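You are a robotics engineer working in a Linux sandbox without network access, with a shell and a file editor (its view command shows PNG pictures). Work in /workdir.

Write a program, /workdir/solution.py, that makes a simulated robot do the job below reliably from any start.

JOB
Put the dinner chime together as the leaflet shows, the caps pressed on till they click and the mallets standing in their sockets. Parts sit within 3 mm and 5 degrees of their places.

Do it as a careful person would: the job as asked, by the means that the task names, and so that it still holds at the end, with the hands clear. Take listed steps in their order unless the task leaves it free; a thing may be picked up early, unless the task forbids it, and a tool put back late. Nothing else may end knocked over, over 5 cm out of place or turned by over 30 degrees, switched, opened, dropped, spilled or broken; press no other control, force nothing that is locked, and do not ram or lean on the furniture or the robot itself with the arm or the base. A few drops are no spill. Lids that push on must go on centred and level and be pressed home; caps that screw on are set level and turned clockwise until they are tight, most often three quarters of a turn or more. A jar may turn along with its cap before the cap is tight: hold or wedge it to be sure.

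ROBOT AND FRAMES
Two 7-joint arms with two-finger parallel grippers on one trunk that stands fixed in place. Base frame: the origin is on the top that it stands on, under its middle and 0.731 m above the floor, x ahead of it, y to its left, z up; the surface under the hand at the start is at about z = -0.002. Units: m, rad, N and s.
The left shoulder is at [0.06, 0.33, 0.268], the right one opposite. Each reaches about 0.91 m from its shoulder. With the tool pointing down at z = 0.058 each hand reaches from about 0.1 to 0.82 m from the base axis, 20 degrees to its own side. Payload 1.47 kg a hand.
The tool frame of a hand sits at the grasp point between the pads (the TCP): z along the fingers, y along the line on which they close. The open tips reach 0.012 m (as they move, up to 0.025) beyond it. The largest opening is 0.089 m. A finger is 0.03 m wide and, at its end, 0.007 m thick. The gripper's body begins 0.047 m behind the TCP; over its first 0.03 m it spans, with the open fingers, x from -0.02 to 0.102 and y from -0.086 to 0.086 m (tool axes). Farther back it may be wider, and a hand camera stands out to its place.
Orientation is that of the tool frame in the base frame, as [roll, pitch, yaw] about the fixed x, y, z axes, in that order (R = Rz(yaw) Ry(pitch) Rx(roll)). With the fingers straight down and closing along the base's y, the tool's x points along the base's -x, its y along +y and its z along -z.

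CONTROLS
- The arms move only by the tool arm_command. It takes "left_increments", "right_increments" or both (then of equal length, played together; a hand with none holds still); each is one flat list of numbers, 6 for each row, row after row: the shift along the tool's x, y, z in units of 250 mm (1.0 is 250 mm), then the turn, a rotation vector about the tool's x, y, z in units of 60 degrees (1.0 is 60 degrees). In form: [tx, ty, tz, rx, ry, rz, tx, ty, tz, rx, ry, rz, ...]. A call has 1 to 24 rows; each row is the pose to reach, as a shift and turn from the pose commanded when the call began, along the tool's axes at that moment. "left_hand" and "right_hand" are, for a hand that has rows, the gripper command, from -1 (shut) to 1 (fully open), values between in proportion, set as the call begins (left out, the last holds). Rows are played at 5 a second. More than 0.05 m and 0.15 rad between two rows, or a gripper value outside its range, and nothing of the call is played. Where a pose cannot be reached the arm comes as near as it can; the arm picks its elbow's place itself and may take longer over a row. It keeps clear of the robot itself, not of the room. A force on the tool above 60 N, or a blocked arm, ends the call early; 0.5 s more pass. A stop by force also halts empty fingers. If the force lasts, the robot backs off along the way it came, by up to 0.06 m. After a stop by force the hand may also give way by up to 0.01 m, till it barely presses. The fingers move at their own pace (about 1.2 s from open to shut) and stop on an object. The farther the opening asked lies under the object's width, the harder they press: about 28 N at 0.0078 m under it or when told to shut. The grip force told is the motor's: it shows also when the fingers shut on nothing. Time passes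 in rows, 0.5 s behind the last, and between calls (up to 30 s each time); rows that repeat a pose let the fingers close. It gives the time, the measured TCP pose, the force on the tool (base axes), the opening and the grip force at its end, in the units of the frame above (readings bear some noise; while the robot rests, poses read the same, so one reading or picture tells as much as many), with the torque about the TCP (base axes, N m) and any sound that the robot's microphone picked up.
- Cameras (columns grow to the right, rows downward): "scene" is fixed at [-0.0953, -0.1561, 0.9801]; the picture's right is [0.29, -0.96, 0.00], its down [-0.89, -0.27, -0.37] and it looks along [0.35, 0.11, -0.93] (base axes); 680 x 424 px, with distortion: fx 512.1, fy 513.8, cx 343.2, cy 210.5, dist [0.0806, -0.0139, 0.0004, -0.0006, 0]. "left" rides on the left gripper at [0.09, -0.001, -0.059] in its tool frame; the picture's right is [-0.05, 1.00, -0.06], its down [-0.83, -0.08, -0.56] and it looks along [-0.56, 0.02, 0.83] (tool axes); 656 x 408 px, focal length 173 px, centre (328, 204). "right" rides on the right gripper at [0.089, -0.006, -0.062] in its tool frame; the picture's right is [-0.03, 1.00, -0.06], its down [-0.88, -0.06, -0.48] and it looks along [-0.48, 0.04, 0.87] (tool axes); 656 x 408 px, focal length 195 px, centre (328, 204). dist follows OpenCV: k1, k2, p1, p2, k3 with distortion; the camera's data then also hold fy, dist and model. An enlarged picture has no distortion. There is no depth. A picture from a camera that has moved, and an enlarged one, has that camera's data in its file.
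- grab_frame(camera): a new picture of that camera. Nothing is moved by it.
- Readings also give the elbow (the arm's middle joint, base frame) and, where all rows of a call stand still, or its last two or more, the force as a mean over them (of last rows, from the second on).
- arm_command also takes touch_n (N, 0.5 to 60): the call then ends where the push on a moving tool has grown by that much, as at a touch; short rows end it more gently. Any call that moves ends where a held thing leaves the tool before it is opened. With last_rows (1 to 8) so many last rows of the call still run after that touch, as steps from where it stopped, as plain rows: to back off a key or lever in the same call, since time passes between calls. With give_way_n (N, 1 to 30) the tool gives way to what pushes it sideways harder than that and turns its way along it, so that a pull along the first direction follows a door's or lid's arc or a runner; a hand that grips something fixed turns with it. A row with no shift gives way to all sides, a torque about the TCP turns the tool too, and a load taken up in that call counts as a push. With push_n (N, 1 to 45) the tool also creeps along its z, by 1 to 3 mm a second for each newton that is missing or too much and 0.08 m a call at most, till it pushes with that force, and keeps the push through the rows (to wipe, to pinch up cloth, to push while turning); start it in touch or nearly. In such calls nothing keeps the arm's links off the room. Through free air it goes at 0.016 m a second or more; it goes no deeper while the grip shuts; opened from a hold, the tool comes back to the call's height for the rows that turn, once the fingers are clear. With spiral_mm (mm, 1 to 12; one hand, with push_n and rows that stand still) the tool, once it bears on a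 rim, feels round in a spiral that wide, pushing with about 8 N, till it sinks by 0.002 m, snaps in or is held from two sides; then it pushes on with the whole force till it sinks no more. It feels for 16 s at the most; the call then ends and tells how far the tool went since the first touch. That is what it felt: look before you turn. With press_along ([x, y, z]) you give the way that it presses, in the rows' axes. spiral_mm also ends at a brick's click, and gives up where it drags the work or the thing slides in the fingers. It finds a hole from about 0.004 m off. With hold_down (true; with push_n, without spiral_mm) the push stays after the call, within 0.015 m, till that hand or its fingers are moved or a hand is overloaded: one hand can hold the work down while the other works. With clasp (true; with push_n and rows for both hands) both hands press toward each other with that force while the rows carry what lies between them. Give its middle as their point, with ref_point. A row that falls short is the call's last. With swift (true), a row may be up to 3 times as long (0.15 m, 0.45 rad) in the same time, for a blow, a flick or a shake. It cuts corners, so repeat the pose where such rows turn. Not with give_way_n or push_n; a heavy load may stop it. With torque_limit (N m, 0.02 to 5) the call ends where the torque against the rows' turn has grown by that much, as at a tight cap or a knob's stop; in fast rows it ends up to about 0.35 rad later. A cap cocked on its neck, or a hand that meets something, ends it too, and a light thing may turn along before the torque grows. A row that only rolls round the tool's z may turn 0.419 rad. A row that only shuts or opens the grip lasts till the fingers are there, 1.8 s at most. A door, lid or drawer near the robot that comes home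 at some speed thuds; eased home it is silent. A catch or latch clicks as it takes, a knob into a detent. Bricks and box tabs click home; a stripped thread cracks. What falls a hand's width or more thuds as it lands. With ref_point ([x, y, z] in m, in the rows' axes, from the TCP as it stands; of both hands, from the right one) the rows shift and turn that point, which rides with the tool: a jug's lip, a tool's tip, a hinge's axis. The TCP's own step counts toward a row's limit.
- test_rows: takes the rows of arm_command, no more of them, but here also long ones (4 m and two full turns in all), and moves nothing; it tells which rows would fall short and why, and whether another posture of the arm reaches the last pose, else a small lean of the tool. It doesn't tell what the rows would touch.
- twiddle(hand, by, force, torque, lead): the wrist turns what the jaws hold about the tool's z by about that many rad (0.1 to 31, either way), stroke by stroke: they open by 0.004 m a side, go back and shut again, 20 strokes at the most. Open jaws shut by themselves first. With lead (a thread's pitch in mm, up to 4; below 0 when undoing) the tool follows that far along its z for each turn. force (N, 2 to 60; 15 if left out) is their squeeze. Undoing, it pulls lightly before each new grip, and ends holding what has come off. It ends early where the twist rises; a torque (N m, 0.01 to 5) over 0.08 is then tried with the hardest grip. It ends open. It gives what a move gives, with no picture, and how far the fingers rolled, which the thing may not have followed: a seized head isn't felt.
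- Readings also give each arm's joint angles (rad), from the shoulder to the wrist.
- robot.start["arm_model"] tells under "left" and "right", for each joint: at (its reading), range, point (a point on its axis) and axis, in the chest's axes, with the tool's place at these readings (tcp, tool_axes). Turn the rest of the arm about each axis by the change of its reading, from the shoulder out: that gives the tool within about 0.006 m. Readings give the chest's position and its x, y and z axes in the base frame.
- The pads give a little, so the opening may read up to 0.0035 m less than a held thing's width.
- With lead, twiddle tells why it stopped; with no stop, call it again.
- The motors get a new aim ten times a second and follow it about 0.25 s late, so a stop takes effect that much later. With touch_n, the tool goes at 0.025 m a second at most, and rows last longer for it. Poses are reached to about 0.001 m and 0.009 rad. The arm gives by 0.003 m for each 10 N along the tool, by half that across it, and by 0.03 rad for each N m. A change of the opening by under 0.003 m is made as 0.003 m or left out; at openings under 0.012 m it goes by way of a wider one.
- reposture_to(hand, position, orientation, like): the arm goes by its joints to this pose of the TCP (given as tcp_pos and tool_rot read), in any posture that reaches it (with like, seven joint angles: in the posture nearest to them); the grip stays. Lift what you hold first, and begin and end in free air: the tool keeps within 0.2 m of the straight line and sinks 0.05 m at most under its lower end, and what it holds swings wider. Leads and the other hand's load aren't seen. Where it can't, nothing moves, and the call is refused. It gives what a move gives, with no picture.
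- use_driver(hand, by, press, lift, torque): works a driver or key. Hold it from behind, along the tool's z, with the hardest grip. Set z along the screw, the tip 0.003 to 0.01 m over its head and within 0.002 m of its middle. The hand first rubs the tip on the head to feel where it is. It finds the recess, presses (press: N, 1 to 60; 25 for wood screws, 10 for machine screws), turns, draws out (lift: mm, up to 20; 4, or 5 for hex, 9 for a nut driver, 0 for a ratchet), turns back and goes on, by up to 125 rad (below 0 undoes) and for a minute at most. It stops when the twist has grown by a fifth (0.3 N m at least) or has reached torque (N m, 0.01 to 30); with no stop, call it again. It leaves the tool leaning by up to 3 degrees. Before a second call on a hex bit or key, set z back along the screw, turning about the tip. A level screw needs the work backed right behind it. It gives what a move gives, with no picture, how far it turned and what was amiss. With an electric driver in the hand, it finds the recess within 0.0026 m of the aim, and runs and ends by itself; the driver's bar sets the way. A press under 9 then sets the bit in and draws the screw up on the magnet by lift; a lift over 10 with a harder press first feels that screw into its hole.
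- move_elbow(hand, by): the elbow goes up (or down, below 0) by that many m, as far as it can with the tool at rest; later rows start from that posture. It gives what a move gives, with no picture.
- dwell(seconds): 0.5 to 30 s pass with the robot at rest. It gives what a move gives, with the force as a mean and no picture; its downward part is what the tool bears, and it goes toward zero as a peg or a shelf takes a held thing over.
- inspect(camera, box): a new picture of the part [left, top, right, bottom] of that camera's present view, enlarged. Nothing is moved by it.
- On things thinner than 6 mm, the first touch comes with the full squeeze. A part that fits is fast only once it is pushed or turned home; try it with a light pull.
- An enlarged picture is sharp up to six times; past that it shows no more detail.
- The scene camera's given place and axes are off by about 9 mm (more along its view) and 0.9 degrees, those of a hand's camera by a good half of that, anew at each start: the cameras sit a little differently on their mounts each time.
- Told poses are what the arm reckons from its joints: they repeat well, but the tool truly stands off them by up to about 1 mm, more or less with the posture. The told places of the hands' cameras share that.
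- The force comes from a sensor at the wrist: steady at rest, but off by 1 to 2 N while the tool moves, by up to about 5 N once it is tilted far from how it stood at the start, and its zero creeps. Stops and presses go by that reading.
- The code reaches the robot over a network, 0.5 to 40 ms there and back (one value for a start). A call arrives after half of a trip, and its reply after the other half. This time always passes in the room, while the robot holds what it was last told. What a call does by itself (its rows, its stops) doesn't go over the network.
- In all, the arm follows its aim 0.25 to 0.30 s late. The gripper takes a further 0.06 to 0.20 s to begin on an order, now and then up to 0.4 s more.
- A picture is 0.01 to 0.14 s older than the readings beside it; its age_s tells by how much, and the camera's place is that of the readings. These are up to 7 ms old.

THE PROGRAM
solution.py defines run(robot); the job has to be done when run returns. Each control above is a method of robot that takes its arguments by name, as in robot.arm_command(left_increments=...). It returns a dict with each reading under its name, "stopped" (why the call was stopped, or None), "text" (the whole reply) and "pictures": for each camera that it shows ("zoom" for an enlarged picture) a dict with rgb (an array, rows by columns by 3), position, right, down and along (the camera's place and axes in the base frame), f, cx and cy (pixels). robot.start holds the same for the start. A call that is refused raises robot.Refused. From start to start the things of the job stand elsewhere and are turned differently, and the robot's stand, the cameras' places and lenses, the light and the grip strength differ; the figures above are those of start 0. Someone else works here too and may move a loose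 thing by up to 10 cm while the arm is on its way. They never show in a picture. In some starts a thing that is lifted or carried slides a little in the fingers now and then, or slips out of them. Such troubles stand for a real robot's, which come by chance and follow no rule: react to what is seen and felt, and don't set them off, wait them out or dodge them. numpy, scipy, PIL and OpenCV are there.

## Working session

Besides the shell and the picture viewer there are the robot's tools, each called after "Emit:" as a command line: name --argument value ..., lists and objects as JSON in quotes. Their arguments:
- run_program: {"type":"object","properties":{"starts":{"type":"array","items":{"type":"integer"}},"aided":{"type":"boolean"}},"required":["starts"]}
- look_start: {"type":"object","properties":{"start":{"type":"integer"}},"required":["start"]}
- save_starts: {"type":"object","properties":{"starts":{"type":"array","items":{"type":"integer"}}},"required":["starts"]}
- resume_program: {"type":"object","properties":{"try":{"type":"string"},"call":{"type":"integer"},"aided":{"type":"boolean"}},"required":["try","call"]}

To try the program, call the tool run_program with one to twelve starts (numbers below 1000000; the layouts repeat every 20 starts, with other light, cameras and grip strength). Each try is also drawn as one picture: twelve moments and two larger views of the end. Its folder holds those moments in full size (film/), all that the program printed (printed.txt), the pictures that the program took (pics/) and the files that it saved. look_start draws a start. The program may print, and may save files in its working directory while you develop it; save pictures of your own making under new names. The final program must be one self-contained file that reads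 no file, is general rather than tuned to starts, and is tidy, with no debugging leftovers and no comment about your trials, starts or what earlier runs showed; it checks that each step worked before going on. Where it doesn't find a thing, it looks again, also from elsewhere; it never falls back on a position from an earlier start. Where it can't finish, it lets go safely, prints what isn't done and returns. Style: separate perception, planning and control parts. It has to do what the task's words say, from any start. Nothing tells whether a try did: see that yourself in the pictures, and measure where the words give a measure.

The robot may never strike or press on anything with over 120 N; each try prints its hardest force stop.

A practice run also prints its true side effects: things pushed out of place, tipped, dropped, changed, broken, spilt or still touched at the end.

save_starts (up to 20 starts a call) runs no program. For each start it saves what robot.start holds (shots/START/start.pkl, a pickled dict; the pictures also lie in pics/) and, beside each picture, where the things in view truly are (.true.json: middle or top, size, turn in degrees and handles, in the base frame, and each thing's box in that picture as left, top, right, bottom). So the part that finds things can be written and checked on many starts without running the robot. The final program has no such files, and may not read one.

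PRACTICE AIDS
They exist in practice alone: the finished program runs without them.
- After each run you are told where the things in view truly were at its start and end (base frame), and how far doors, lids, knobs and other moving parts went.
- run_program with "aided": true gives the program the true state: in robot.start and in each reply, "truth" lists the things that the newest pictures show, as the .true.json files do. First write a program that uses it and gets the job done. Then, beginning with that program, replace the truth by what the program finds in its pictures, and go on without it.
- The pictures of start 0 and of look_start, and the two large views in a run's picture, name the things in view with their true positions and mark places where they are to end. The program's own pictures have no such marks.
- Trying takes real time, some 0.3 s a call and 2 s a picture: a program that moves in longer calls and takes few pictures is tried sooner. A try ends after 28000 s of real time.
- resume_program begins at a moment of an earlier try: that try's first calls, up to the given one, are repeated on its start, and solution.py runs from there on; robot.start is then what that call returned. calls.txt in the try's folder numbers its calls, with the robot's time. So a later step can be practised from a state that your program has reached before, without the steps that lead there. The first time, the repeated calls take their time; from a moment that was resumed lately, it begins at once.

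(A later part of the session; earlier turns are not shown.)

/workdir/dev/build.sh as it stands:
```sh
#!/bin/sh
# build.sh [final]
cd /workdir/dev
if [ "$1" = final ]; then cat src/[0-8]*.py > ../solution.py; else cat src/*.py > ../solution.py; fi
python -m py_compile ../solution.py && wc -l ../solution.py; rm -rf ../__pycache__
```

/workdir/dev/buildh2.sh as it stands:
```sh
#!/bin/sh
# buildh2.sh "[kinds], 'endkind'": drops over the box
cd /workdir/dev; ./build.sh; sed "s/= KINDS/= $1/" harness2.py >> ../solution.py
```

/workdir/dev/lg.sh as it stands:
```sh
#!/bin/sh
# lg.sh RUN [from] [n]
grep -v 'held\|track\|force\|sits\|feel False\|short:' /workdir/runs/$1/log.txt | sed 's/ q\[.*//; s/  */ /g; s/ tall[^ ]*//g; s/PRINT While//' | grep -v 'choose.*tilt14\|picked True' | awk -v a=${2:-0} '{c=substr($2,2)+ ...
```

Emit:
resume_program --try "037_start163" --call 383 --aided true

```text
start 163: the program ran to its end; ended at 837 s after 128 calls; force stops 0; side effects: none; picture: runs/039_start163/film.png
truly, at the start (base frame, m): chime box middle [0.255, 0.074, 0.031], turned -85.0 degrees; red spot tone bar middle [0.355, 0.43, 0.014], turned -83.0 degrees; yellow spot tone bar middle [0.328, 0.319, 0.014], turned 77.0 degrees; green spot tone bar middle [0.364, 0.25, 0.014], turned 90.0 degrees; blue spot tone bar middle [0.369, 0.375, 0.014], turned -96.0 degrees; chime mallet middle [0.347, -0.205, 0.014], turned -92.0 degrees; chime mallet middle [0.346, -0.239, 0.014], turned -93.0 degrees; bar cap middle [0.385, -0.139, 0.008], turned 97.0 degrees; bar cap middle [0.271, -0.153, 0.008], turned 58.0 degrees; bar cap middle [0.209, -0.136, 0.002], turned -77.0 degrees; bar cap middle [0.44, -0.168, 0.008], turned 103.0 degrees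; mallet tray middle [0.354, -0.205, 0.005], turned -92.0 degrees; bar tray middle [0.357, 0.348, 0.002], turned -98.0 degrees; leaflet middle [0.602, 0.081, 0.134], turned -91.0 degrees; yellow t-shirt middle [0.487, -0.472, 0.032], its own corners (two of the hem, then the upper outer ends) [[0.483, -0.389, 0.0], [0.491, -0.465, 0.0], [0.384, -0.522, 0.0], [0.568, -0.415, 0.0]], the middle of its top edge [0.463, -0.559, 0.004], 21% lying open; clothes basket middle [0.477, -0.468, 0.036], turned 180.0 degrees
truly, at the end (base frame, m): chime box middle [0.255, 0.07, 0.031], turned -86.0 degrees; red spot tone bar middle [0.249, 0.159, 0.051], turned -86.0 degrees; yellow spot tone bar middle [0.253, 0.108, 0.051], turned 94.0 degrees; green spot tone bar middle [0.256, 0.057, 0.051], turned -86.0 degrees; blue spot tone bar middle [0.26, 0.005, 0.051], turned -86.0 degrees; chime mallet middle [0.347, -0.205, 0.014], turned -92.0 degrees; chime mallet middle [0.346, -0.239, 0.014], turned -93.0 degrees; bar cap middle [0.385, -0.139, 0.008], turned 97.0 degrees; bar cap middle [0.271, -0.153, 0.008], turned 58.0 degrees; bar cap middle [0.209, -0.136, 0.002], turned -77.0 degrees; bar cap middle [0.44, -0.168, 0.008], turned 103.0 degrees; leaflet middle [0.602, 0.081, 0.134], turned -91.0 degrees; yellow t-shirt middle [0.487, -0.472, 0.032], its own corners (two of the hem, then the upper outer ends) [[0.483, -0.389, 0.0], [0.491, -0.465, 0.0], [0.384, -0.522, 0.0], [0.568, -0.415, 0.0]], the middle of its top edge [0.463, -0.559, 0.004], 21% lying open; clothes basket middle [0.477, -0.468, 0.036], turned 180.0 degrees; bar tray middle [0.357, 0.348, 0.002], turned -98.0 degrees; mallet tray middle [0.354, -0.205, 0.005], turned -92.0 degrees
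CRASH SystemError('end of the practice')
clock 837 calls 511 views 34 cpu 23
```

```bash
cd /workdir/dev; ./lg.sh 039_start163 0 12 150; ./buildh2.sh "['red','green','blue','cap','cap','mallet','mallet'], None"
```

```text
 c392 v2 examine None
 c399 v5 ROUND [363.4 255.9 18.4] []
 c400 v5 choose left cost3.2 rank0 [454.4 328.6 259. ] h60 tilt0 roll0 top259
 c407 v8 ROUND [360. 360. 0.] []
 c408 v8 choose left cost6.7 rank0 [292.7 430. 251.4] h160 tilt-20 roll0 top259
 c415 v11 ROUND [200. 360. 0.] []
 c423 v14 ROUND [360. 120. 0.] ['green m0.99 at[290. 75.1 59.1] err[-0.7 0.2 1.2] tilt64.1/117 dyaw-0.1']
 c430 v17 examine green m1.00 at[289.9 75.1 58.6] err[-0.8 0.2 0.7] tilt63.9/117 dyaw-0.0
 c430 v17 tight 0.0
 c431 v17 choose left cost9.0 rank0 [263.6 59.5 77.1] h4 tilt0 roll26 top174
 c435 v18 hover True green m0.93 at[289.3 74.4 58.6] err[-1.4 -0.4 0.7] tilt63.9/117 dyaw-0.3
 c440 v18 choose left cost7.4 rank0 [422.2 -50.3 31.8] h120 tilt0 roll-35 top133
2211 ../solution.py
```

Emit:
run_program --starts '[180,185,175,176]' --aided true

```text
start 180: the program ran to its end; ended at 1959 s after 1104 calls; force stops 0; side effects: chime mallet1 was dropped, not set down; picture: runs/040_start180/film.png
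truly, at the start (base frame, m): chime box middle [0.324, -0.02, 0.031], turned -86.0 degrees; red spot tone bar middle [0.262, 0.231, 0.014], turned 92.0 degrees; yellow spot tone bar middle [0.248, 0.18, 0.014], turned 87.0 degrees; green spot tone bar middle [0.265, 0.342, 0.014], turned 86.0 degrees; blue spot tone bar middle [0.272, 0.289, 0.014], turned -85.0 degrees; chime mallet middle [0.307, -0.283, 0.017], turned -85.0 degrees; chime mallet middle [0.311, -0.337, 0.017], turned -85.0 degrees; bar cap middle [0.301, -0.168, 0.005], turned -82.0 degrees; bar cap middle [0.23, -0.241, 0.011], turned 49.0 degrees; bar cap middle [0.329, -0.212, 0.011], turned -113.0 degrees; bar cap middle [0.399, -0.219, 0.011], turned 154.0 degrees; leaflet middle [0.538, 0.011, 0.118], turned -89.0 degrees; mallet tray middle [0.313, -0.283, 0.008], turned -85.0 degrees; bar tray middle [0.262, 0.257, 0.004], turned -88.0 degrees
truly, at the end (base frame, m): chime box middle [0.324, -0.02, 0.031], turned -86.0 degrees; red spot tone bar middle [0.317, 0.069, 0.049], turned -86.0 degrees; yellow spot tone bar middle [0.322, 0.018, 0.049], turned 94.0 degrees; green spot tone bar middle [0.325, -0.033, 0.049], turned 95.0 degrees; blue spot tone bar middle [0.329, -0.085, 0.049], turned 94.0 degrees; chime mallet middle [0.393, -0.051, 0.046], turned 100.0 degrees; chime mallet middle [0.39, -0.116, 0.087], turned 104.0 degrees; bar cap middle [0.369, 0.073, 0.062], turned -88.0 degrees; bar cap middle [0.367, 0.021, 0.062], turned -172.0 degrees; bar cap middle [0.366, -0.03, 0.062], turned -109.0 degrees; bar cap middle [0.365, -0.082, 0.062], turned 158.0 degrees; mallet tray middle [0.296, -0.29, 0.008], turned -83.0 degrees; yellow t-shirt middle [0.469, -0.504, 0.032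], its own corners (two of the hem, then the upper outer ends) [[0.459, -0.429, 0.003], [0.471, -0.497, 0.003], [0.378, -0.557, 0.003], [0.538, -0.447, 0.003]], the middle of its top edge [0.452, -0.586, 0.006], 21% lying open; clothes basket middle [0.459, -0.502, 0.037], turned -176.0 degrees; bar tray middle [0.262, 0.259, 0.004], turned -88.0 degrees
While fitting the red bar: it has slipped out of the fingers.
While fitting the red bar: the fingers did not get round it.
While fitting the yellow bar: it has slipped out of the fingers.
While fitting the green bar: it has slipped out of the fingers.
While fitting the blue bar: it has slipped out of the fingers.
While fitting the blue bar: the fingers did not get round it.
While fitting the cap of the red bar: it has slipped out of the fingers.
While fitting the cap of the red bar: it has slipped out of the fingers.
While fitting the first mallet: it has slipped out of the fingers.
While fitting the first mallet: it has slipped out of the fingers.
While fitting the first mallet: the right arm was stopped on its way.
While fitting the second mallet: the fingers did not get round it.
While fitting the second mallet: the fingers did not get round it.
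While fitting the second mallet: the fingers did not get round it.
While fitting the second mallet: the fingers did not get round it.
While fitting the second mallet: the fingers did not get round it.
While fitting the second mallet: the fingers did not get round it.
While fitting the second mallet: the right arm finds no pose in reach.
While fitting the second mallet: the fingers did not get round it.
While fitting the second mallet: the right arm finds no pose in reach.
While fitting the second mallet: the fingers did not get round it.
Stopping: fitting the second mallet has failed 8 times.
Not done: the second mallet is not in its place.
clock 1959 calls 1104 views 271 cpu 222

start 185: the program ran to its end; ended at 1921 s after 857 calls; force stops 0; side effects: chime blue was dropped, not set down; picture: runs/040_start185/film.png
truly, at the start (base frame, m): chime box middle [0.263, -0.069, 0.021], turned -88.0 degrees; red spot tone bar middle [0.285, 0.221, 0.006], turned 103.0 degrees; yellow spot tone bar middle [0.313, 0.169, 0.006], turned 103.0 degrees; green spot tone bar middle [0.295, 0.311, 0.006], turned 102.0 degrees; blue spot tone bar middle [0.276, 0.263, 0.006], turned 104.0 degrees; chime mallet middle [0.316, -0.285, 0.008], turned -86.0 degrees; chime mallet middle [0.319, -0.335, 0.008], turned -86.0 degrees; bar cap middle [0.243, -0.259, 0.003], turned -179.0 degrees; bar cap middle [0.185, -0.248, -0.003], turned 123.0 degrees; bar cap middle [0.335, -0.246, 0.003], turned -122.0 degrees; bar cap middle [0.373, -0.245, 0.003], turned -107.0 degrees; leaflet middle [0.54, -0.002, 0.107], turned -86.0 degrees; mallet tray middle [0.322, -0.285, 0.0], turned -86.0 degrees; yellow t-shirt middle [0.464, -0.491, 0.023], its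 own corners (two of the hem, then the upper outer ends) [[0.454, -0.418, -0.005], [0.466, -0.485, -0.005], [0.375, -0.543, -0.005], [0.531, -0.436, -0.005]], the middle of its top edge [0.447, -0.571, -0.001], 20% lying open; clothes basket middle [0.455, -0.489, 0.028], turned -176.0 degrees; bar tray middle [0.297, 0.24, -0.004], turned -77.0 degrees
truly, at the end (base frame, m): chime box middle [0.263, -0.069, 0.021], turned -88.0 degrees; red spot tone bar middle [0.26, 0.013, 0.038], turned -88.0 degrees; yellow spot tone bar middle [0.262, -0.033, 0.038], turned 92.0 degrees; green spot tone bar middle [0.263, -0.082, 0.038], turned 92.0 degrees; blue spot tone bar middle [0.405, -0.4, 0.008], turned -72.0 degrees; chime mallet middle [0.316, -0.285, 0.008], turned -86.0 degrees; chime mallet middle [0.319, -0.335, 0.008], turned -86.0 degrees; bar cap middle [0.243, -0.259, 0.003], turned -179.0 degrees; bar cap middle [0.185, -0.248, -0.003], turned 123.0 degrees; bar cap middle [0.335, -0.246, 0.003], turned -122.0 degrees; bar cap middle [0.373, -0.245, 0.003], turned -107.0 degrees; yellow t-shirt middle [0.464, -0.491, 0.024], its own corners (two of the hem, then the upper outer ends) [[0.455, -0.418, -0.005], [0.466, -0.485, -0.005], [0.375, -0.543, -0.005], [0.532, -0.436, -0.005]], the middle of its top edge [0.447, -0.571, -0.001], 20% lying open; mallet tray middle [0.322, -0.285, 0.0], turned -86.0 degrees; clothes basket middle [0.455, -0.489, 0.028], turned -176.0 degrees; bar tray middle [0.297, 0.24, -0.004], turned -77.0 degrees
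While fitting the red bar: it has slipped out of the fingers.
While fitting the green bar: it has slipped out of the fingers.
While fitting the blue bar: it has slipped out of the fingers.
While fitting the blue bar: the right arm was stopped on its way.
While fitting the blue bar: it is not to be found.
While fitting the blue bar: it is not to be found.
While fitting the blue bar: it is not to be found.
While fitting the blue bar: it is not to be found.
While fitting the blue bar: it is not to be found.
While fitting the blue bar: it is not to be found.
While fitting the blue bar: it is not to be found.
Stopping: fitting the blue bar has failed 8 times.
Not done: the blue bar is not in its place; the cap of the red bar is not in its place; the cap of the yellow bar is not in its place; the cap of the green bar is not in its place; the cap of the blue bar is not in its place; the first mallet is not in its place; the second mallet is not in its place.
clock 1920 calls 857 views 282 cpu 779

start 175: the program ran to its end; ended at 1634 s after 1067 calls; force stops 1, the hardest at 60 N; side effects: none; picture: runs/040_start175/film.png
truly, at the start (base frame, m): chime box middle [0.287, -0.051, 0.029], turned -79.0 degrees; red spot tone bar middle [0.256, 0.187, 0.014], turned -89.0 degrees; yellow spot tone bar middle [0.253, 0.289, 0.014], turned 95.0 degrees; green spot tone bar middle [0.26, 0.14, 0.014], turned -83.0 degrees; blue spot tone bar middle [0.255, 0.24, 0.014], turned 96.0 degrees; chime mallet middle [0.298, -0.335, 0.016], turned -84.0 degrees; chime mallet middle [0.303, -0.386, 0.016], turned -84.0 degrees; bar cap middle [0.207, -0.211, 0.004], turned -96.0 degrees; bar cap middle [0.315, -0.192, 0.004], turned 3.0 degrees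; bar cap middle [0.147, -0.29, 0.004], turned 96.0 degrees; bar cap middle [0.355, -0.266, 0.01], turned -113.0 degrees; leaflet middle [0.505, 0.007, 0.126], turned -84.0 degrees; mallet tray middle [0.304, -0.335, 0.007], turned -84.0 degrees; yellow t-shirt middle [0.441, -0.546, 0.031], its own corners (two of the hem, then the upper outer ends) [[0.431, -0.472, 0.002], [0.444, -0.539, 0.002], [0.352, -0.6, 0.002], [0.51, -0.488, 0.002]], the middle of its top edge [0.426, -0.626, 0.006], 20% lying open; clothes basket middle [0.432, -0.544, 0.034], turned -175.0 degrees; bar tray middle [0.254, 0.211, 0.004], turned -85.0 degrees
truly, at the end (base frame, m): chime box middle [0.287, -0.05, 0.029], turned -79.0 degrees; red spot tone bar middle [0.271, 0.034, 0.046], turned -79.0 degrees; yellow spot tone bar middle [0.282, -0.016, 0.046], turned -79.0 degrees; green spot tone bar middle [0.29, -0.064, 0.046], turned 101.0 degrees; blue spot tone bar middle [0.3, -0.111, 0.046], turned -80.0 degrees; chime mallet middle [0.36, -0.132, 0.082], turned 4.0 degrees; chime mallet middle [0.582, -0.262, 0.005], turned -17.0 degrees; bar cap middle [0.328, -0.056, 0.058], turned -98.0 degrees; bar cap middle [0.333, -0.105, 0.058], turned 35.0 degrees; bar cap middle [0.32, 0.042, 0.058], turned 6.0 degrees; bar cap middle [0.324, -0.007, 0.058], turned 18.0 degrees; mallet tray middle [0.304, -0.335, 0.007], turned -84.0 degrees; yellow t-shirt middle [0.441, -0.546, 0.031], its own corners (two of the hem, then the upper outer ends) [[0.431, -0.472, 0.002], [0.444, -0.539, 0.002], [0.352, -0.6, 0.002], [0.51, -0.488, 0.002]], the middle of its top edge [0.426, -0.626, 0.006], 20% lying open; clothes basket middle [0.432, -0.544, 0.034], turned -175.0 degrees; bar tray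 middle [0.254, 0.211, 0.004], turned -85.0 degrees
While fitting the red bar: it has slipped out of the fingers.
While fitting the red bar: the fingers did not get round it.
While fitting the green bar: it has slipped out of the fingers.
While fitting the green bar: the fingers did not get round it.
While fitting the blue bar: it has slipped out of the fingers.
While fitting the cap of the red bar: it has slipped out of the fingers.
While fitting the cap of the red bar: it has slipped out of the fingers.
While fitting the first mallet: it has slipped out of the fingers.
While fitting the first mallet: it has slipped out of the fingers.
While fitting the first mallet: it is not to be found.
While fitting the first mallet: it is not to be found.
While fitting the first mallet: the right arm does not hold its pose.
While fitting the first mallet: the right arm was stopped on its way.
While fitting the first mallet: the right arm does not hold its pose.
While fitting the first mallet: the right arm does not hold its pose.
While fitting the first mallet: the right arm does not hold its pose.
While fitting the first mallet: the right arm does not hold its pose.
Stopping: fitting the first mallet has failed 8 times.
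Not done: the first mallet is not in its place; the second mallet is not in its place.
clock 1634 calls 1067 views 273 cpu 156

start 176: the program ran to its end; ended at 1315 s after 811 calls; force stops 0; side effects: none; picture: runs/040_start176/film.png
truly, at the start (base frame, m): chime box middle [0.179, 0.064, 0.031], turned 106.0 degrees; red spot tone bar middle [0.248, 0.313, 0.015], turned 88.0 degrees; yellow spot tone bar middle [0.267, 0.363, 0.015], turned 85.0 degrees; green spot tone bar middle [0.272, 0.42, 0.015], turned -84.0 degrees; blue spot tone bar middle [0.268, 0.265, 0.015], turned 88.0 degrees; chime mallet middle [0.236, -0.215, 0.017], turned -101.0 degrees; chime mallet middle [0.236, -0.249, 0.017], turned -104.0 degrees; bar cap middle [0.091, -0.21, 0.006], turned -157.0 degrees; bar cap middle [0.097, -0.128, 0.006], turned 90.0 degrees; bar cap middle [0.268, -0.16, 0.011], turned -23.0 degrees; bar cap middle [0.339, -0.186, 0.011], turned 163.0 degrees; leaflet middle [0.501, 0.074, 0.134], turned -92.0 degrees; mallet tray middle [0.254, -0.201, 0.008], turned -104.0 degrees; bar tray middle [0.27, 0.342, 0.005], turned -92.0 degrees
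truly, at the end (base frame, m): chime box middle [0.179, 0.064, 0.031], turned 106.0 degrees; red spot tone bar middle [0.202, -0.017, 0.049], turned -75.0 degrees; yellow spot tone bar middle [0.189, 0.03, 0.049], turned 106.0 degrees; green spot tone bar middle [0.175, 0.077, 0.049], turned -74.0 degrees; blue spot tone bar middle [0.163, 0.123, 0.049], turned 105.0 degrees; chime mallet middle [0.236, -0.215, 0.017], turned -101.0 degrees; chime mallet middle [0.236, -0.249, 0.017], turned -104.0 degrees; bar cap middle [0.154, -0.03, 0.063], turned 176.0 degrees; bar cap middle [0.071, -0.174, 0.006], turned 107.0 degrees; bar cap middle [0.169, -0.039, 0.06], turned 23.0 degrees; bar cap middle [0.339, -0.186, 0.011], turned 163.0 degrees; yellow t-shirt middle [0.359, -0.441, 0.033], its own corners (two of the hem, then the upper outer ends) [[0.359, -0.364, 0.003], [0.363, -0.434, 0.003], [0.262, -0.484, 0.003], [0.436, -0.392, 0.003]], the middle of its top edge [0.334, -0.52, 0.007], 20% lying open; clothes basket middle [0.35, -0.438, 0.035], turned 177.0 degrees; bar tray middle [0.27, 0.342, 0.005], turned -92.0 degrees; mallet tray middle [0.254, -0.201, 0.008], turned -104.0 degrees; leaflet middle [0.501, 0.074, 0.134], turned -92.0 degrees
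While fitting the red bar: it has slipped out of the fingers.
While fitting the green bar: it has slipped out of the fingers.
While fitting the blue bar: it has slipped out of the fingers.
While fitting the cap of the red bar: the fingers did not get round it.
While fitting the cap of the red bar: it has slipped out of the fingers.
While fitting the cap of the red bar: it has slipped out of the fingers.
While fitting the cap of the red bar: the right arm does not hold its pose.
While fitting the cap of the red bar: it has slipped out of the fingers.
While fitting the cap of the red bar: the right arm does not hold its pose.
While fitting the cap of the red bar: the right arm does not hold its pose.
While fitting the cap of the red bar: the right arm does not hold its pose.
While fitting the cap of the red bar: the right arm does not hold its pose.
While fitting the cap of the red bar: the right arm does not hold its pose.
While fitting the cap of the red bar: the right arm does not hold its pose.
Stopping: fitting the cap of the red bar has failed 8 times.
Not done: the cap of the red bar is not in its place; the cap of the yellow bar is not in its place; the cap of the green bar is not in its place; the cap of the blue bar is not in its place; the first mallet is not in its place; the second mallet is not in its place.
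clock 1315 calls 811 views 201 cpu 116
```

```bash
cd /workdir/dev; grep -n "PRINT\|HARNESS" ../runs/040_start176/log.txt | sed 's/  */ /g' | cut -c1-110 | sed -n 7,16p; n=$(grep "does not hold" ../runs/040_start176/log.txt | head -1 | sed 's/.* c\([0-9]*\) v.*/\1/'); ./lg.sh 040_start176 $((n-50)) 42 170
```

```text
121: 633.5 c372 v99 PRINT While fitting the cap of the red bar: the fingers did not get round it.
131: 659.7 c388 v103 HARNESS drop cap [-97.5 37.1 66.5]
132: 667.1 c392 v103 PRINT While fitting the cap of the red bar: it has slipped out of the fingers.
144: 711.7 c418 v110 HARNESS drop cap [-83.8 44.9 69.2]
145: 719.3 c422 v110 PRINT While fitting the cap of the red bar: it has slipped out of the fingers.
182: 800.5 c483 v127 PRINT While fitting the cap of the red bar: the right arm does not hold its pose.
195: 846.6 c507 v131 PRINT While fitting the cap of the red bar: it has slipped out of the fingers.
225: 917.4 c558 v146 PRINT While fitting the cap of the red bar: the right arm does not hold its pose.
252: 990.1 c604 v156 PRINT While fitting the cap of the red bar: the right arm does not hold its pose.
279:1063.3 c650 v166 PRINT While fitting the cap of the red bar: the right arm does not hold its pose.
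 c437 v116 examine cap m1.00 at[ 69.8 -170.9 5.7] err[-0.2 0.1 -0.3] tilt0.1/0
 c437 v116 tight 0.0
 c438 v116 choose right cost17.0 rank0 [ 73.1 -169. 29.8] h-150 tilt-28 roll0 top122
 c443 v117 hover True cap m0.94 at[ 70.3 -170.7 5.7] err[ 0.3 0.3 -0.3] tilt0.1/0
 c448 v117 choose right cost4.2 rank0 [169.6 -21.5 113.5] h-154 tilt-28 roll-0 top117
 c455 v119 feel True of-18.1 z99.5 w13.5 F[0.2 1.1 1.4]
 c456 v119 feel True of-17.9 z99.6 w13.5 F[-0.6 0.7 0.8]
 c464 v121 feel True of-18.6 z96.3 w13.5 F[-0.8 0.7 1.2]
 c465 v121 feel True of-17.1 z96.3 w13.5 F[-1. 0.4 1.1]
 c476 v125 feel True of-18.7 z96.1 w13.5 F[-0.4 0.9 1.9]
 c477 v125 feel True of-20.1 z96.1 w13.5 F[-0.3 1. 1.9]
 c483 v127 fitting the cap of the red bar: the right arm does not hold its pose.
 c484 v127 choose right cost28.6 rank0 [ 72.3 -169.3 36. ] h-150 tilt-26 roll0 top115
 c488 v127 feel True of-40.0 z27.7 w13.5 F[-0.8 0.6 1.2]
 c490 v127 SET DOWN
 c498 v130 examine cap m1.00 at[ 69.8 -171.3 6.1] err[-0.2 -0.3 0.1] tilt0.1/0
 c498 v130 tight 0.0
 c499 v130 choose right cost17.2 rank0 [ 78.6 -156. 29.7] h60 tilt15 roll0 top125
 c503 v131 hover True cap m0.98 at[ 69.9 -171.3 6.1] err[-0.1 -0.3 0.1] tilt0.1/0
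 c507 v131 fitting the cap of the red bar: it has slipped out of the fingers.
 c514 v134 ROUND [ 78.6 -155.8 48.8] ['cap m1.00 at[ 70.7 -174.7 6.5] err[-0.3 -0.7 0.5] tilt0.0/0', 'cap m1.00 at[153.6 -30.3 64. ] err[-0.4 -0.3 1. ] tilt0.0/0', 'cap m
 c521 v137 examine cap m1.00 at[ 70.8 -174.5 6. ] err[-0.2 -0.5 0. ] tilt0.1/0
 c521 v137 tight 0.0
 c522 v137 choose right cost16.3 rank0 [ 74. -172.6 30.1] h-150 tilt-28 roll0 top122
 c527 v138 hover True cap m0.95 at[ 71.7 -174.1 6. ] err[ 0.7 -0.1 0. ] tilt0.1/0
 c532 v138 choose right cost3.0 rank0 [169.8 -40.1 113.3] h146 tilt-28 roll-0 top114
 c540 v140 feel True of-18.7 z97.0 w13.5 F[-1.3 0.7 0.2]
 c541 v140 feel True of-15.7 z95.8 w13.5 F[-1.2 0.2 1.3]
 c551 v144 feel True of-18.7 z93.7 w13.5 F[-1.1 1. 2.2]
 c552 v144 feel True of-19.0 z93.6 w13.5 F[-1.1 0.5 0.7]
 c558 v146 fitting the cap of the red bar: the right arm does not hold its pose.
 c559 v146 choose right cost28.7 rank0 [ 73.6 -172.9 34.2] h-150 tilt-27 roll-0 top112
 c564 v146 feel True of-40.0 z27.6 w13.5 F[-0.9 0.3 1.2]
 c566 v146 SET DOWN
 c574 v149 examine cap m1.00 at[ 70.5 -174.9 6.3] err[-0.5 0.1 0.3] tilt0.0/0
 c574 v149 tight 0.0
 c575 v149 choose right cost16.5 rank0 [ 73.8 -173.1 30.4] h-150 tilt-28 roll0 top127
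 c580 v150 hover True cap m0.94 at[ 71.4 -174.1 6.3] err[0.4 0.9 0.3] tilt0.0/0
 c585 v150 choose right cost3.2 rank0 [170.6 -41.4 113.2] h146 tilt-28 roll-0 top114
 c594 v152 feel True of-18.5 z95.3 w13.5 F[-0.3 1.3 1. ]
 c595 v152 feel True of-13.7 z94.8 w13.5 F[-0.2 1.8 1.1]
 c604 v156 fitting the cap of the red bar: the right arm does not hold its pose.
```

```bash
cd /workdir/dev && wc -l src/*.py && cat lg.sh && cat build.sh && cat buildh2.sh && ls /workdir | head -50
```

```text
   232 src/00_head.py
   638 src/10_perception.py
    94 src/20_obstacles.py
   481 src/30_planning.py
   680 src/40_control.py
    86 src/90_debug.py
  2211 total
#!/bin/sh
# lg.sh RUN [from] [n]
grep -v 'held\|track\|force\|sits\|feel False\|short:' /workdir/runs/$1/log.txt | sed 's/ q\[.*//; s/  */ /g; s/ tall[^ ]*//g; s/PRINT While//' | grep -v 'choose.*tilt14\|picked True' | awk -v a=${2:-0} '{c=substr($2,2)+0; if (c>=a) {$1=""; print}}' | cut -c1-${4:-140} | head -${3:-50}
#!/bin/sh
# build.sh [final]
cd /workdir/dev
if [ "$1" = final ]; then cat src/[0-8]*.py > ../solution.py; else cat src/*.py > ../solution.py; fi
python -m py_compile ../solution.py && wc -l ../solution.py; rm -rf ../__pycache__
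#!/bin/sh
# buildh2.sh "[kinds], 'endkind'": drops over the box
cd /workdir/dev; ./build.sh; sed "s/= KINDS/= $1/" harness2.py >> ../solution.py
dev
pics
runs
shots
solution.py
start0
```

```bash
cd /workdir/dev && cat src/40_control.py | head -420
```

```text
# =============================================================================
# Control: one arm
# =============================================================================

class Setback(Exception):
    """A step has not worked out; another go at it may."""


class Slip(Setback):
    """A part has left the fingers."""


class Cramp(Setback):
    """An arm cannot go on in the posture that it has come into."""


class Arm:
    """Moves one arm, keeps its readings and takes its camera's pictures."""

    def __init__(self, robot, side):
        self.robot, self.side = robot, side
        self.outward = 1 if side == 'left' else -1
        self.clicked = self.cramped = False
        self.load = self.pinch = None
        self.take(robot.start)
        self.aim = self.tool
        self.camera = Camera(robot.start['pictures'][side], self.tool)
        chest = Pose(np.array(robot.start['chest position']), np.transpose(robot.start['chest axes']))
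        self.linkage = Linkage(robot.start['arm_model'][side], chest)
        self.rest = Pose(self.linkage.shoulder + (0.26, 0.07 * self.outward, 0.04),
                         pointing(70 * DEG * self.outward))

    def take(self, reply):
        def reading(name):
            return np.array(reply[f'{self.side}_{name}'], float)

        self.tool = Pose(reading('tcp_pos'), Rotation.from_euler('xyz', reading('tool_rot')).as_matrix())
        self.width, self.joints = float(reading('width')), reading('joint angles')
        self.force, self.elbow = reading('contact_force'), reading('elbow')
        self.clicked |= any(sound in str(reply.get('heard')) for sound in ('snap', 'click'))

    def rows(self, poses):
        """These poses as the rows of a call."""
        rows = [np.zeros(6)]
        for pose in map(self.aim.seeing, poses):
            spin = turn_of(pose.R)
            spin = min((spin, spin - 2 * np.pi * unit(spin)), key=lambda s: distance(s, rows[-1][3:] * 60 * DEG))
            rows.append(np.r_[pose.p / 0.25, spin / (60 * DEG)])
        return {f'{self.side}_increments': np.ravel(rows[1:]).tolist()}

    def reaches(self, poses):
        some = [poses[k] for k in np.unique(np.linspace(0, len(poses) - 1, 24).round().astype(int))]
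        try:
            return 'every row is in reach' in self.robot.test_rows(**self.rows(some))['text']
        except self.robot.Refused:
            return False

    def play(self, poses, **options):
        """Plays the rows that lead through these poses and comes to rest; False if it is stopped."""
        steps = [step for a, b in zip([self.aim] + poses, poses) for step in between(a, b, 0.04, 0.14)]
        steps += steps[-1:] * 2
        for k in range(0, len(steps), 20):
            reply = self.robot.arm_command(**self.rows(steps[k:k + 20]), **options)
            self.take(reply)
            if reply['stopped']:
                self.aim = self.tool
                return False
            if 'out of reach' in reply['text']:
                self.aim, self.cramped = self.tool, True
                raise Cramp(f'the {self.side} arm did not get to its pose')
            self.aim = steps[k:k + 20][-1]
        return True

    def move(self, *poses):
        """Goes through free air, and keeps what it takes to be commanded in step with the readings."""
        for _ in range(3):
            arrived = self.play(list(poses))
            self.check_load()
            if not arrived:
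                raise Setback(f'the {self.side} arm was stopped on its way')
            shift, spin = self.tool.p - self.aim.p, turn_of(self.tool.R @ self.aim.R.T)
            if np.linalg.norm(shift) < 2 * MM and np.linalg.norm(spin) < 0.015:
                self.aim = Pose(self.aim.p + 0.3 * shift, turn(0.3 * spin) @ self.aim.R)
                return
            self.aim, poses = self.tool, poses[-1:]
        raise Setback(f'the {self.side} arm does not hold its pose')

    def feel(self, shift, force, pace=2 * MM):
        """Goes straight on by `shift`, `pace` a row, or till it meets this force; True if it met it."""
        start, way = self.aim, unit(shift)
        met = not self.play(between(start, start.shifted(shift), pace, 1), touch_n=force)
        if met:
            self.aim = start.shifted(way * ((self.tool.p - start.p) @ way))
        return met

    def open_to(self, opening):
        if abs(opening - self.width) > 1 * MM:
            self.play([self.aim], **{f'{self.side}_hand': float(2 * opening / MAX_OPENING - 1)})

    def holds(self, part):
        return abs(self.width - part.girth + 1 * MM) < 3 * MM

    def check_load(self):
        if self.load and not self.holds(self.load):
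            self.load = None
            raise Slip('it has slipped out of the fingers')

    def look(self, points=None, margin=0.0):
        """A new view; one enlarged to these points and a margin round them, if any are given."""
        if points is None:
            picture = self.robot.grab_frame(camera=self.side)['pictures'][self.side]
        else:
            points = np.concatenate([np.reshape(points, (-1, 3)) + margin * way for way in (*compass(4), UP, -UP)])
            box = self.camera.window(self.tool, points)
            picture = self.robot.inspect(camera=self.side, box=box)['pictures']['zoom']
        return View(picture, self.camera, self.tool, self.width)

    def skin(self):
        """Points all over the hand and its load, in the tool frame."""
        return np.concatenate([*hand_skin(self.width), self.load.skin[::7] if self.load else NO_POINTS])

    def route_to(self, goal, room):
        return route(self.linkage, self.aim, self.joints, goal, room, self.skin())

    def choose(self, ways, costs, room):
        """The index of the cheapest of some short ways that is in reach, with the route to its start."""
        for index in np.argsort(costs)[:30]:
            if costs[index] < 250:
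                way_there = self.route_to(ways[index][0], room)
                if self.reaches(way_there + ways[index][1:]):
                    return index, way_there
        self.cramped = not self.resting
        raise (Cramp if self.cramped else Setback)(f'the {self.side} arm finds no pose in reach')

    def raise_elbow(self):
        """Brings the elbow back up if it has sagged toward what may stand beside the bench."""
        if self.elbow[2] < self.linkage.shoulder[2] + 0.18 and abs(self.joints[2]) > 0.5:
            self.take(self.robot.move_elbow(hand=self.side, by=0.2))

    @property
    def resting(self):
        return distance(self.aim.p, self.rest.p) < 0.01

    @property
    def twisted(self):
        """Whether the arm has wound itself up toward the end of its range."""
        return self.cramped or abs(self.joints[2]) > 2

    def retire(self, room):
        """Goes to rest; by the joints from as high as it gets, where the straight way is out of reach."""
        way = self.route_to(self.rest, room)
        with suppress(Cramp):
            self.move(*way[:None if self.reaches(way) else 1])
        if self.twisted or not self.resting:
            self.unwind()
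        self.raise_elbow()

    def unwind(self):
        """Takes up the resting pose with the elbow up and the wrist within its range."""
        position = [float(x) for x in self.rest.p]
        orientation = Rotation.from_matrix(self.rest.R).as_euler('xyz').tolist()
        like = self.linkage.postures([self.rest])[0][0].tolist()
        self.take(self.robot.reposture_to(hand=self.side, position=position, orientation=orientation, like=like))
        self.aim, self.cramped = self.tool, False


# =============================================================================
# Control: looking about
# =============================================================================

# Views of the box for calibration: the arguments of vantage, with headings to the arm's own side.
CALIBRATION_VIEWS = ((0.28, 15, 10, 14, -30), (0.28, 15, 10, 14, 30), (0.25, 50, -20, 12, 0), (0.21, 85, 30, 28, 0),
                     (0.26, 110, -5, 38, 0), (0.20, 140, 8, 16, 0), (0.28, 175, 5, 14, -30), (0.28, 175, 5, 14, 30))
# Stations for surveying an arm's side: the place looked at (x, y to that side) and the heading.
MIDDLE_STATIONS = ((0.22, 0.0, 10), (0.30, -0.10, 70), (0.38, 0.0, 170))
SIDE_STATIONS = ((0.30, 0.17, 140), (0.35, 0.33, 95), (0.24, 0.29, 55))
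END_STATIONS = ((0.30, 0.40, 5), (0.37, 0.30, -20))
# The middles of the patches in which a missing part is sought, from the left to the right.
SEARCH_PLACES = np.array([(x, y, 0) for y in (0.36, 0.12, -0.12, -0.36) for x in (0.36, 0.2)])


class Scout:
    """Takes the cameras where they are needed, and keeps the bench up to date."""

    def __init__(self, arms, bench):
        self.arms, self.bench = arms, bench
        self.wide_views = []
        self.fruitless_headings = []
        self.searches = 0

    def call(self, arm):
        """Gets this arm, or none, ready for work, and sends the others to rest."""
        for other in self.arms:
            if other is not arm and not other.resting:
                other.retire(self.bench.room())
        if arm and arm.twisted:
            arm.retire(self.bench.room())
        return arm

    def arm_at(self, point):
        return self.call(min(self.arms, key=lambda arm: distance(arm.linkage.shoulder, point)))

    def tour(self, arm, poses):
        """Takes the arm to each of these poses that is in its reach, and yields there."""
        self.call(arm)
        room = self.bench.room()
        for pose in poses:
            way = arm.route_to(pose, room)
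            if arm.reaches(way):
                arm.move(*way)
                yield pose

    def stations(self, arm, stations):
        return self.tour(arm, [vantage(arm.camera, np.array([x, y * arm.outward, 0]), 0.33,
                                       heading * arm.outward, 16, 20) for x, y, heading in stations])

    def views_of(self, arm, points, margin, reach):
        """Three enlarged views of these points from above, a hand's breadth apart."""
        room, middle = self.bench.room(), (points.min(0) + points.max(0)) / 2
        ways, costs = [], []
        for heading, tilt, more in product(range(0, 360, 20), (14, 0, -20), (0, 0.06)):
            pose = vantage(arm.camera, middle, reach + more, heading, tilt, 12)
            corners = np.array([(0, 0.3, 0), (-0.35, 0, 0), (0, -0.3, 0)]) @ turn(UP * heading * DEG).T
            ways.append([pose.shifted(corner * (reach + more)) for corner in corners])
            tried = sum(abs(wrapped(heading * DEG - other)) < 30 * DEG for other in self.fruitless_headings[-2:])
            costs.append((14 - tilt) / 8 + 40 * more + 3 * tried)
        for poses in zip(*ways):
            costs = costs + room.crowding(poses, arm.width) + arm.linkage.strain(poses, arm.joints) / 2
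        index, way_there = arm.choose(ways, costs, room)
        arm.move(*way_there)
        arm.raise_elbow()
        views = [arm.look(points, margin)]
        for pose in ways[index][1:]:
            arm.move(pose)
            views.append(arm.look(points, margin))
        return views

    def get_bearings(self):
        """Calibrates the cameras on the box, and finds the parts and what stands round them."""
        self.wide_views = []
        for arm in self.arms:
            arm.camera.balance(arm.look())
        self.seek_box()
        self.calibrate()
        for arm in reversed(self.arms):
            self.survey(arm)
        for view in self.wide_views:
            view.refresh()
        self.bench.clutter = things = clutter(self.wide_views, self.bench.table, self.bench.box)
        top_edge = things[things[:, 2] > self.bench.table + 0.25]
        for arm in self.arms if len(top_edge) else ():
            arm.linkage.wall = top_edge[:, 0].mean() + 0.05

    def seek_box(self):
        """Finds the box roughly, wherever it stands."""
        for arm in sorted(self.arms, key=lambda arm: not arm.load):
            for _ in self.stations(arm, MIDDLE_STATIONS):
                box = find_box(arm.look(), self.bench.box, self.bench.covered)
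                if box:
                    self.bench.box = box
                    return
        raise Setback('the box is not to be seen')

    def calibrate(self):
        """Fits the errors of both cameras, and the box's size and height, to views from all round."""
        box, views = self.bench.box, []
        for arm in self.arms:
            poses = [vantage(arm.camera, box.p, reach, heading * arm.outward, *angles)
                     for reach, heading, *angles in CALIBRATION_VIEWS]
            for pose in self.tour(arm, poses):
                views.append(arm.look(box.skin[::50], 0.012))
                if pose in poses[:2]:
                    self.wide_views.append(arm.look())
        box = calibrated([arm.camera for arm in self.arms], views)
        if box is None:
            raise Setback('the views of the box do not agree')
        self.bench.box = box

    def survey(self, arm):
        """Looks over an arm's side of the bench."""
        (near, _), (far, side) = WORK_AREA
        views = []
        for _ in self.stations(arm, SIDE_STATIONS):
            below = (arm.tool.outer(arm.camera.mount.p) * (1, 1, 0) + (0.3, 0.28 * arm.outward, 0)) / 2
            views.append(arm.look(below + 0.25 * compass(8)))
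            self.wide_views.append(arm.look())
        self.wide_views += [arm.look() for _ in self.stations(arm, END_STATIONS)]
        if len(views) < 2:
            raise Setback(f'the {arm.side} arm cannot look over its side')
        area = np.column_stack([(near, far), sorted((-0.12 * arm.outward, side * arm.outward))])
        self.take_in(views, area, self.bench.table + 0.02)

    def take_in(self, views, area, z, wanted=None):
        """Notes the loose parts and the woodwork that the views show in an area, about at the height z."""
        def in_sight(points):
            inside = ((points[:, :2] > area[0]) & (points[:, :2] < area[1])).all(1)
            return inside & (sum(view.shows(points) for view in views) >= 2)

        def loose(kind, views, fallen=False):
            return [part for part in find_parts(kind, views, bench.box, z, area, fallen) if bench.may_be_loose(part)]

        bench, seated, found = self.bench, self.bench.seated, []
        for kind in ('mallet', 'cap', *BAR_LENGTH):
            if any(seat.kind == kind and seat not in bench.filled for seat in SEATS):
                parts = loose(kind, views)
                if kind == wanted == 'cap' and all(part.match < 0.9 for part in parts):
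                    parts = distinct(parts + loose(kind, [view.without(seated) for view in views], fallen=True))
                elif kind == wanted != 'mallet' and not parts:
                    again = [measured(part, views) for part in bench.loose if part.on_edge and part.kind == kind]
                    parts = [part for part in again if part.match > 0.85] or loose(kind, views, fallen=True)
                if kind == 'mallet' and parts and not wanted:
                    bench.box = replace(bench.box, tall=parts[0].tall)
                found += parts
        bench.loose = found + [part for part in bench.loose if not in_sight(part.mark + 0.02 * compass(4)).all()
                               and all(distance(part.mark, other.mark) > 0.012 for other in found)]
        bench.woodwork = np.concatenate([bench.woodwork[~in_sight(bench.woodwork)],
                                         tray_woodwork(views, area, bench.box, bench.loose + seated)])

    def look_at(self, points, margin, reach, wanted):
        """Takes in all that lies round these points; gives the arm that has looked."""
        arm = self.arm_at(points.mean(0))
        area = np.array([points.min(0) - margin, points.max(0) + margin])[:, :2]
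        self.take_in(self.views_of(arm, points, margin, reach), area, points[:, 2].mean(), wanted)
        return arm

    def look_round(self, place, wanted):
        """Takes in the patch of the bench under this place, or the nearest one that a camera gets over."""
        place = np.clip(place[:2], SEARCH_PLACES.min(0)[:2] - 0.03, SEARCH_PLACES.max(0)[:2] + 0.04)
        self.look_at(np.append(place, self.bench.table + 0.025) + 0.19 * compass(8), 0, 0.31, wanted)

    def examine(self, rough):
        """Measures a part from close by; None if it is no longer about where it was seen."""
        known = list(self.bench.loose)
        try:
            arm = self.look_at(rough.skin[::20], 0.03, 0.2, rough.kind)
        finally:
            self.bench.loose = [part for part in self.bench.loose if part is not rough]
        for part in self.bench.loose:
            if part.kind == rough.kind and part not in known and distance(part.mark, rough.mark) < 0.015:
                return part
        self.fruitless_headings.append(bearing(-arm.aim.R[:, 0]))
        return None

    def locate(self, kind):
        """A loose part of this kind, freshly measured. If none is where it was seen, it is sought ever farther."""
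        unsearched, refuted = list(SEARCH_PLACES + 0.03 * compass(5)[2 * self.searches % 5] * (self.searches > 0)), []
        while len(refuted) < 8:
            known = [part for part in self.bench.loose
                     if part.kind == kind and all(distance(part.mark, place) > 0.01 for place in refuted)]
            if known:
                rough = max(known, key=lambda part: part.match)
                if part := self.examine(rough):
                    return part
                refuted.append(rough.mark)
                self.look_round(rough.mark, kind)
            elif unsearched:
                self.look_round(unsearched.pop(0 if kind in BAR_LENGTH else -1), kind)
            else:
                break
        self.searches += 1
        raise Setback('it is not to be found')

    def track_box(self, views, close_views=(), hidden_by=()):
        """Updates the box's place from these views; False if it isn't about where it was."""
        bench = self.bench
        hidden_by = [*hidden_by, *(seat.part(bench.box) for seat in bench.filled if seat not in BAR_SEATS)]
        box = tracked(bench.box, bench.covered,
                      *([view.without(hidden_by) for view in some] for some in (views, close_views)))
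        bench.box = box or bench.box
        return box is not None

    def view_box(self, arm):
        """Views of the box from above, which also tell anew where it stands."""
        bench = self.bench
        for _ in range(3):
            points = np.concatenate([part.skin[::50] for part in (bench.box, *bench.seated)])
            views = self.views_of(self.call(arm), points, 0.015, 0.26)
            if self.track_box(views):
                return views
            self.seek_box()
        raise Setback('the box is not to be seen clearly')

    def audit(self, arm):
        """Looks whether the parts are in their seats, and strikes off those that are not."""
        bench = self.bench
        views = self.view_box(arm)
        parts = {seat: seat.part(bench.box) for seat in bench.filled}
        for seat, part in parts.items():
            others = [parts[other] for other in parts if other is not seat and other not in BAR_SEATS]
            if not sits(part, [view.without(others) for view in views]):
                bench.filled.remove(seat)


# =============================================================================
# Control: the job
# =============================================================================

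class Assembly:
    """Takes the parts to their seats in the leaflet's order."""

    def __init__(self, robot):
        self.troubles = (Setback, robot.Refused, ValueError, cv2.error)
        self.arms = [Arm(robot, side) for side in ('left', 'right')]
        self.bench = Bench([(0, 0)] + [arm.linkage.shoulder[:2] for arm in self.arms])
        self.scout = Scout(self.arms, self.bench)
        self.clicked = []
        self.tried, self.nudged, self.misses = [], [], 0
        self.taken_from = None

    def undone(self):
        missing = [f'{seat.name} is not in its place' for seat in SEATS if seat not in self.bench.filled]
        return missing + [f'{seat.name} has not clicked' for seat in CAP_SEATS
                          if seat in self.bench.filled and seat not in self.clicked]

    def work(self):
        for arm in sorted(self.arms, key=lambda arm: -arm.aim.p[1] * arm.outward):
            arm.unwind()
        self.persist('getting the bearings', 3, self.scout.get_bearings)
        left, right = self.arms
        for seats, arm in ((BAR_SEATS, left), (CAP_SEATS, right), (MALLET_SEATS, right)):
```

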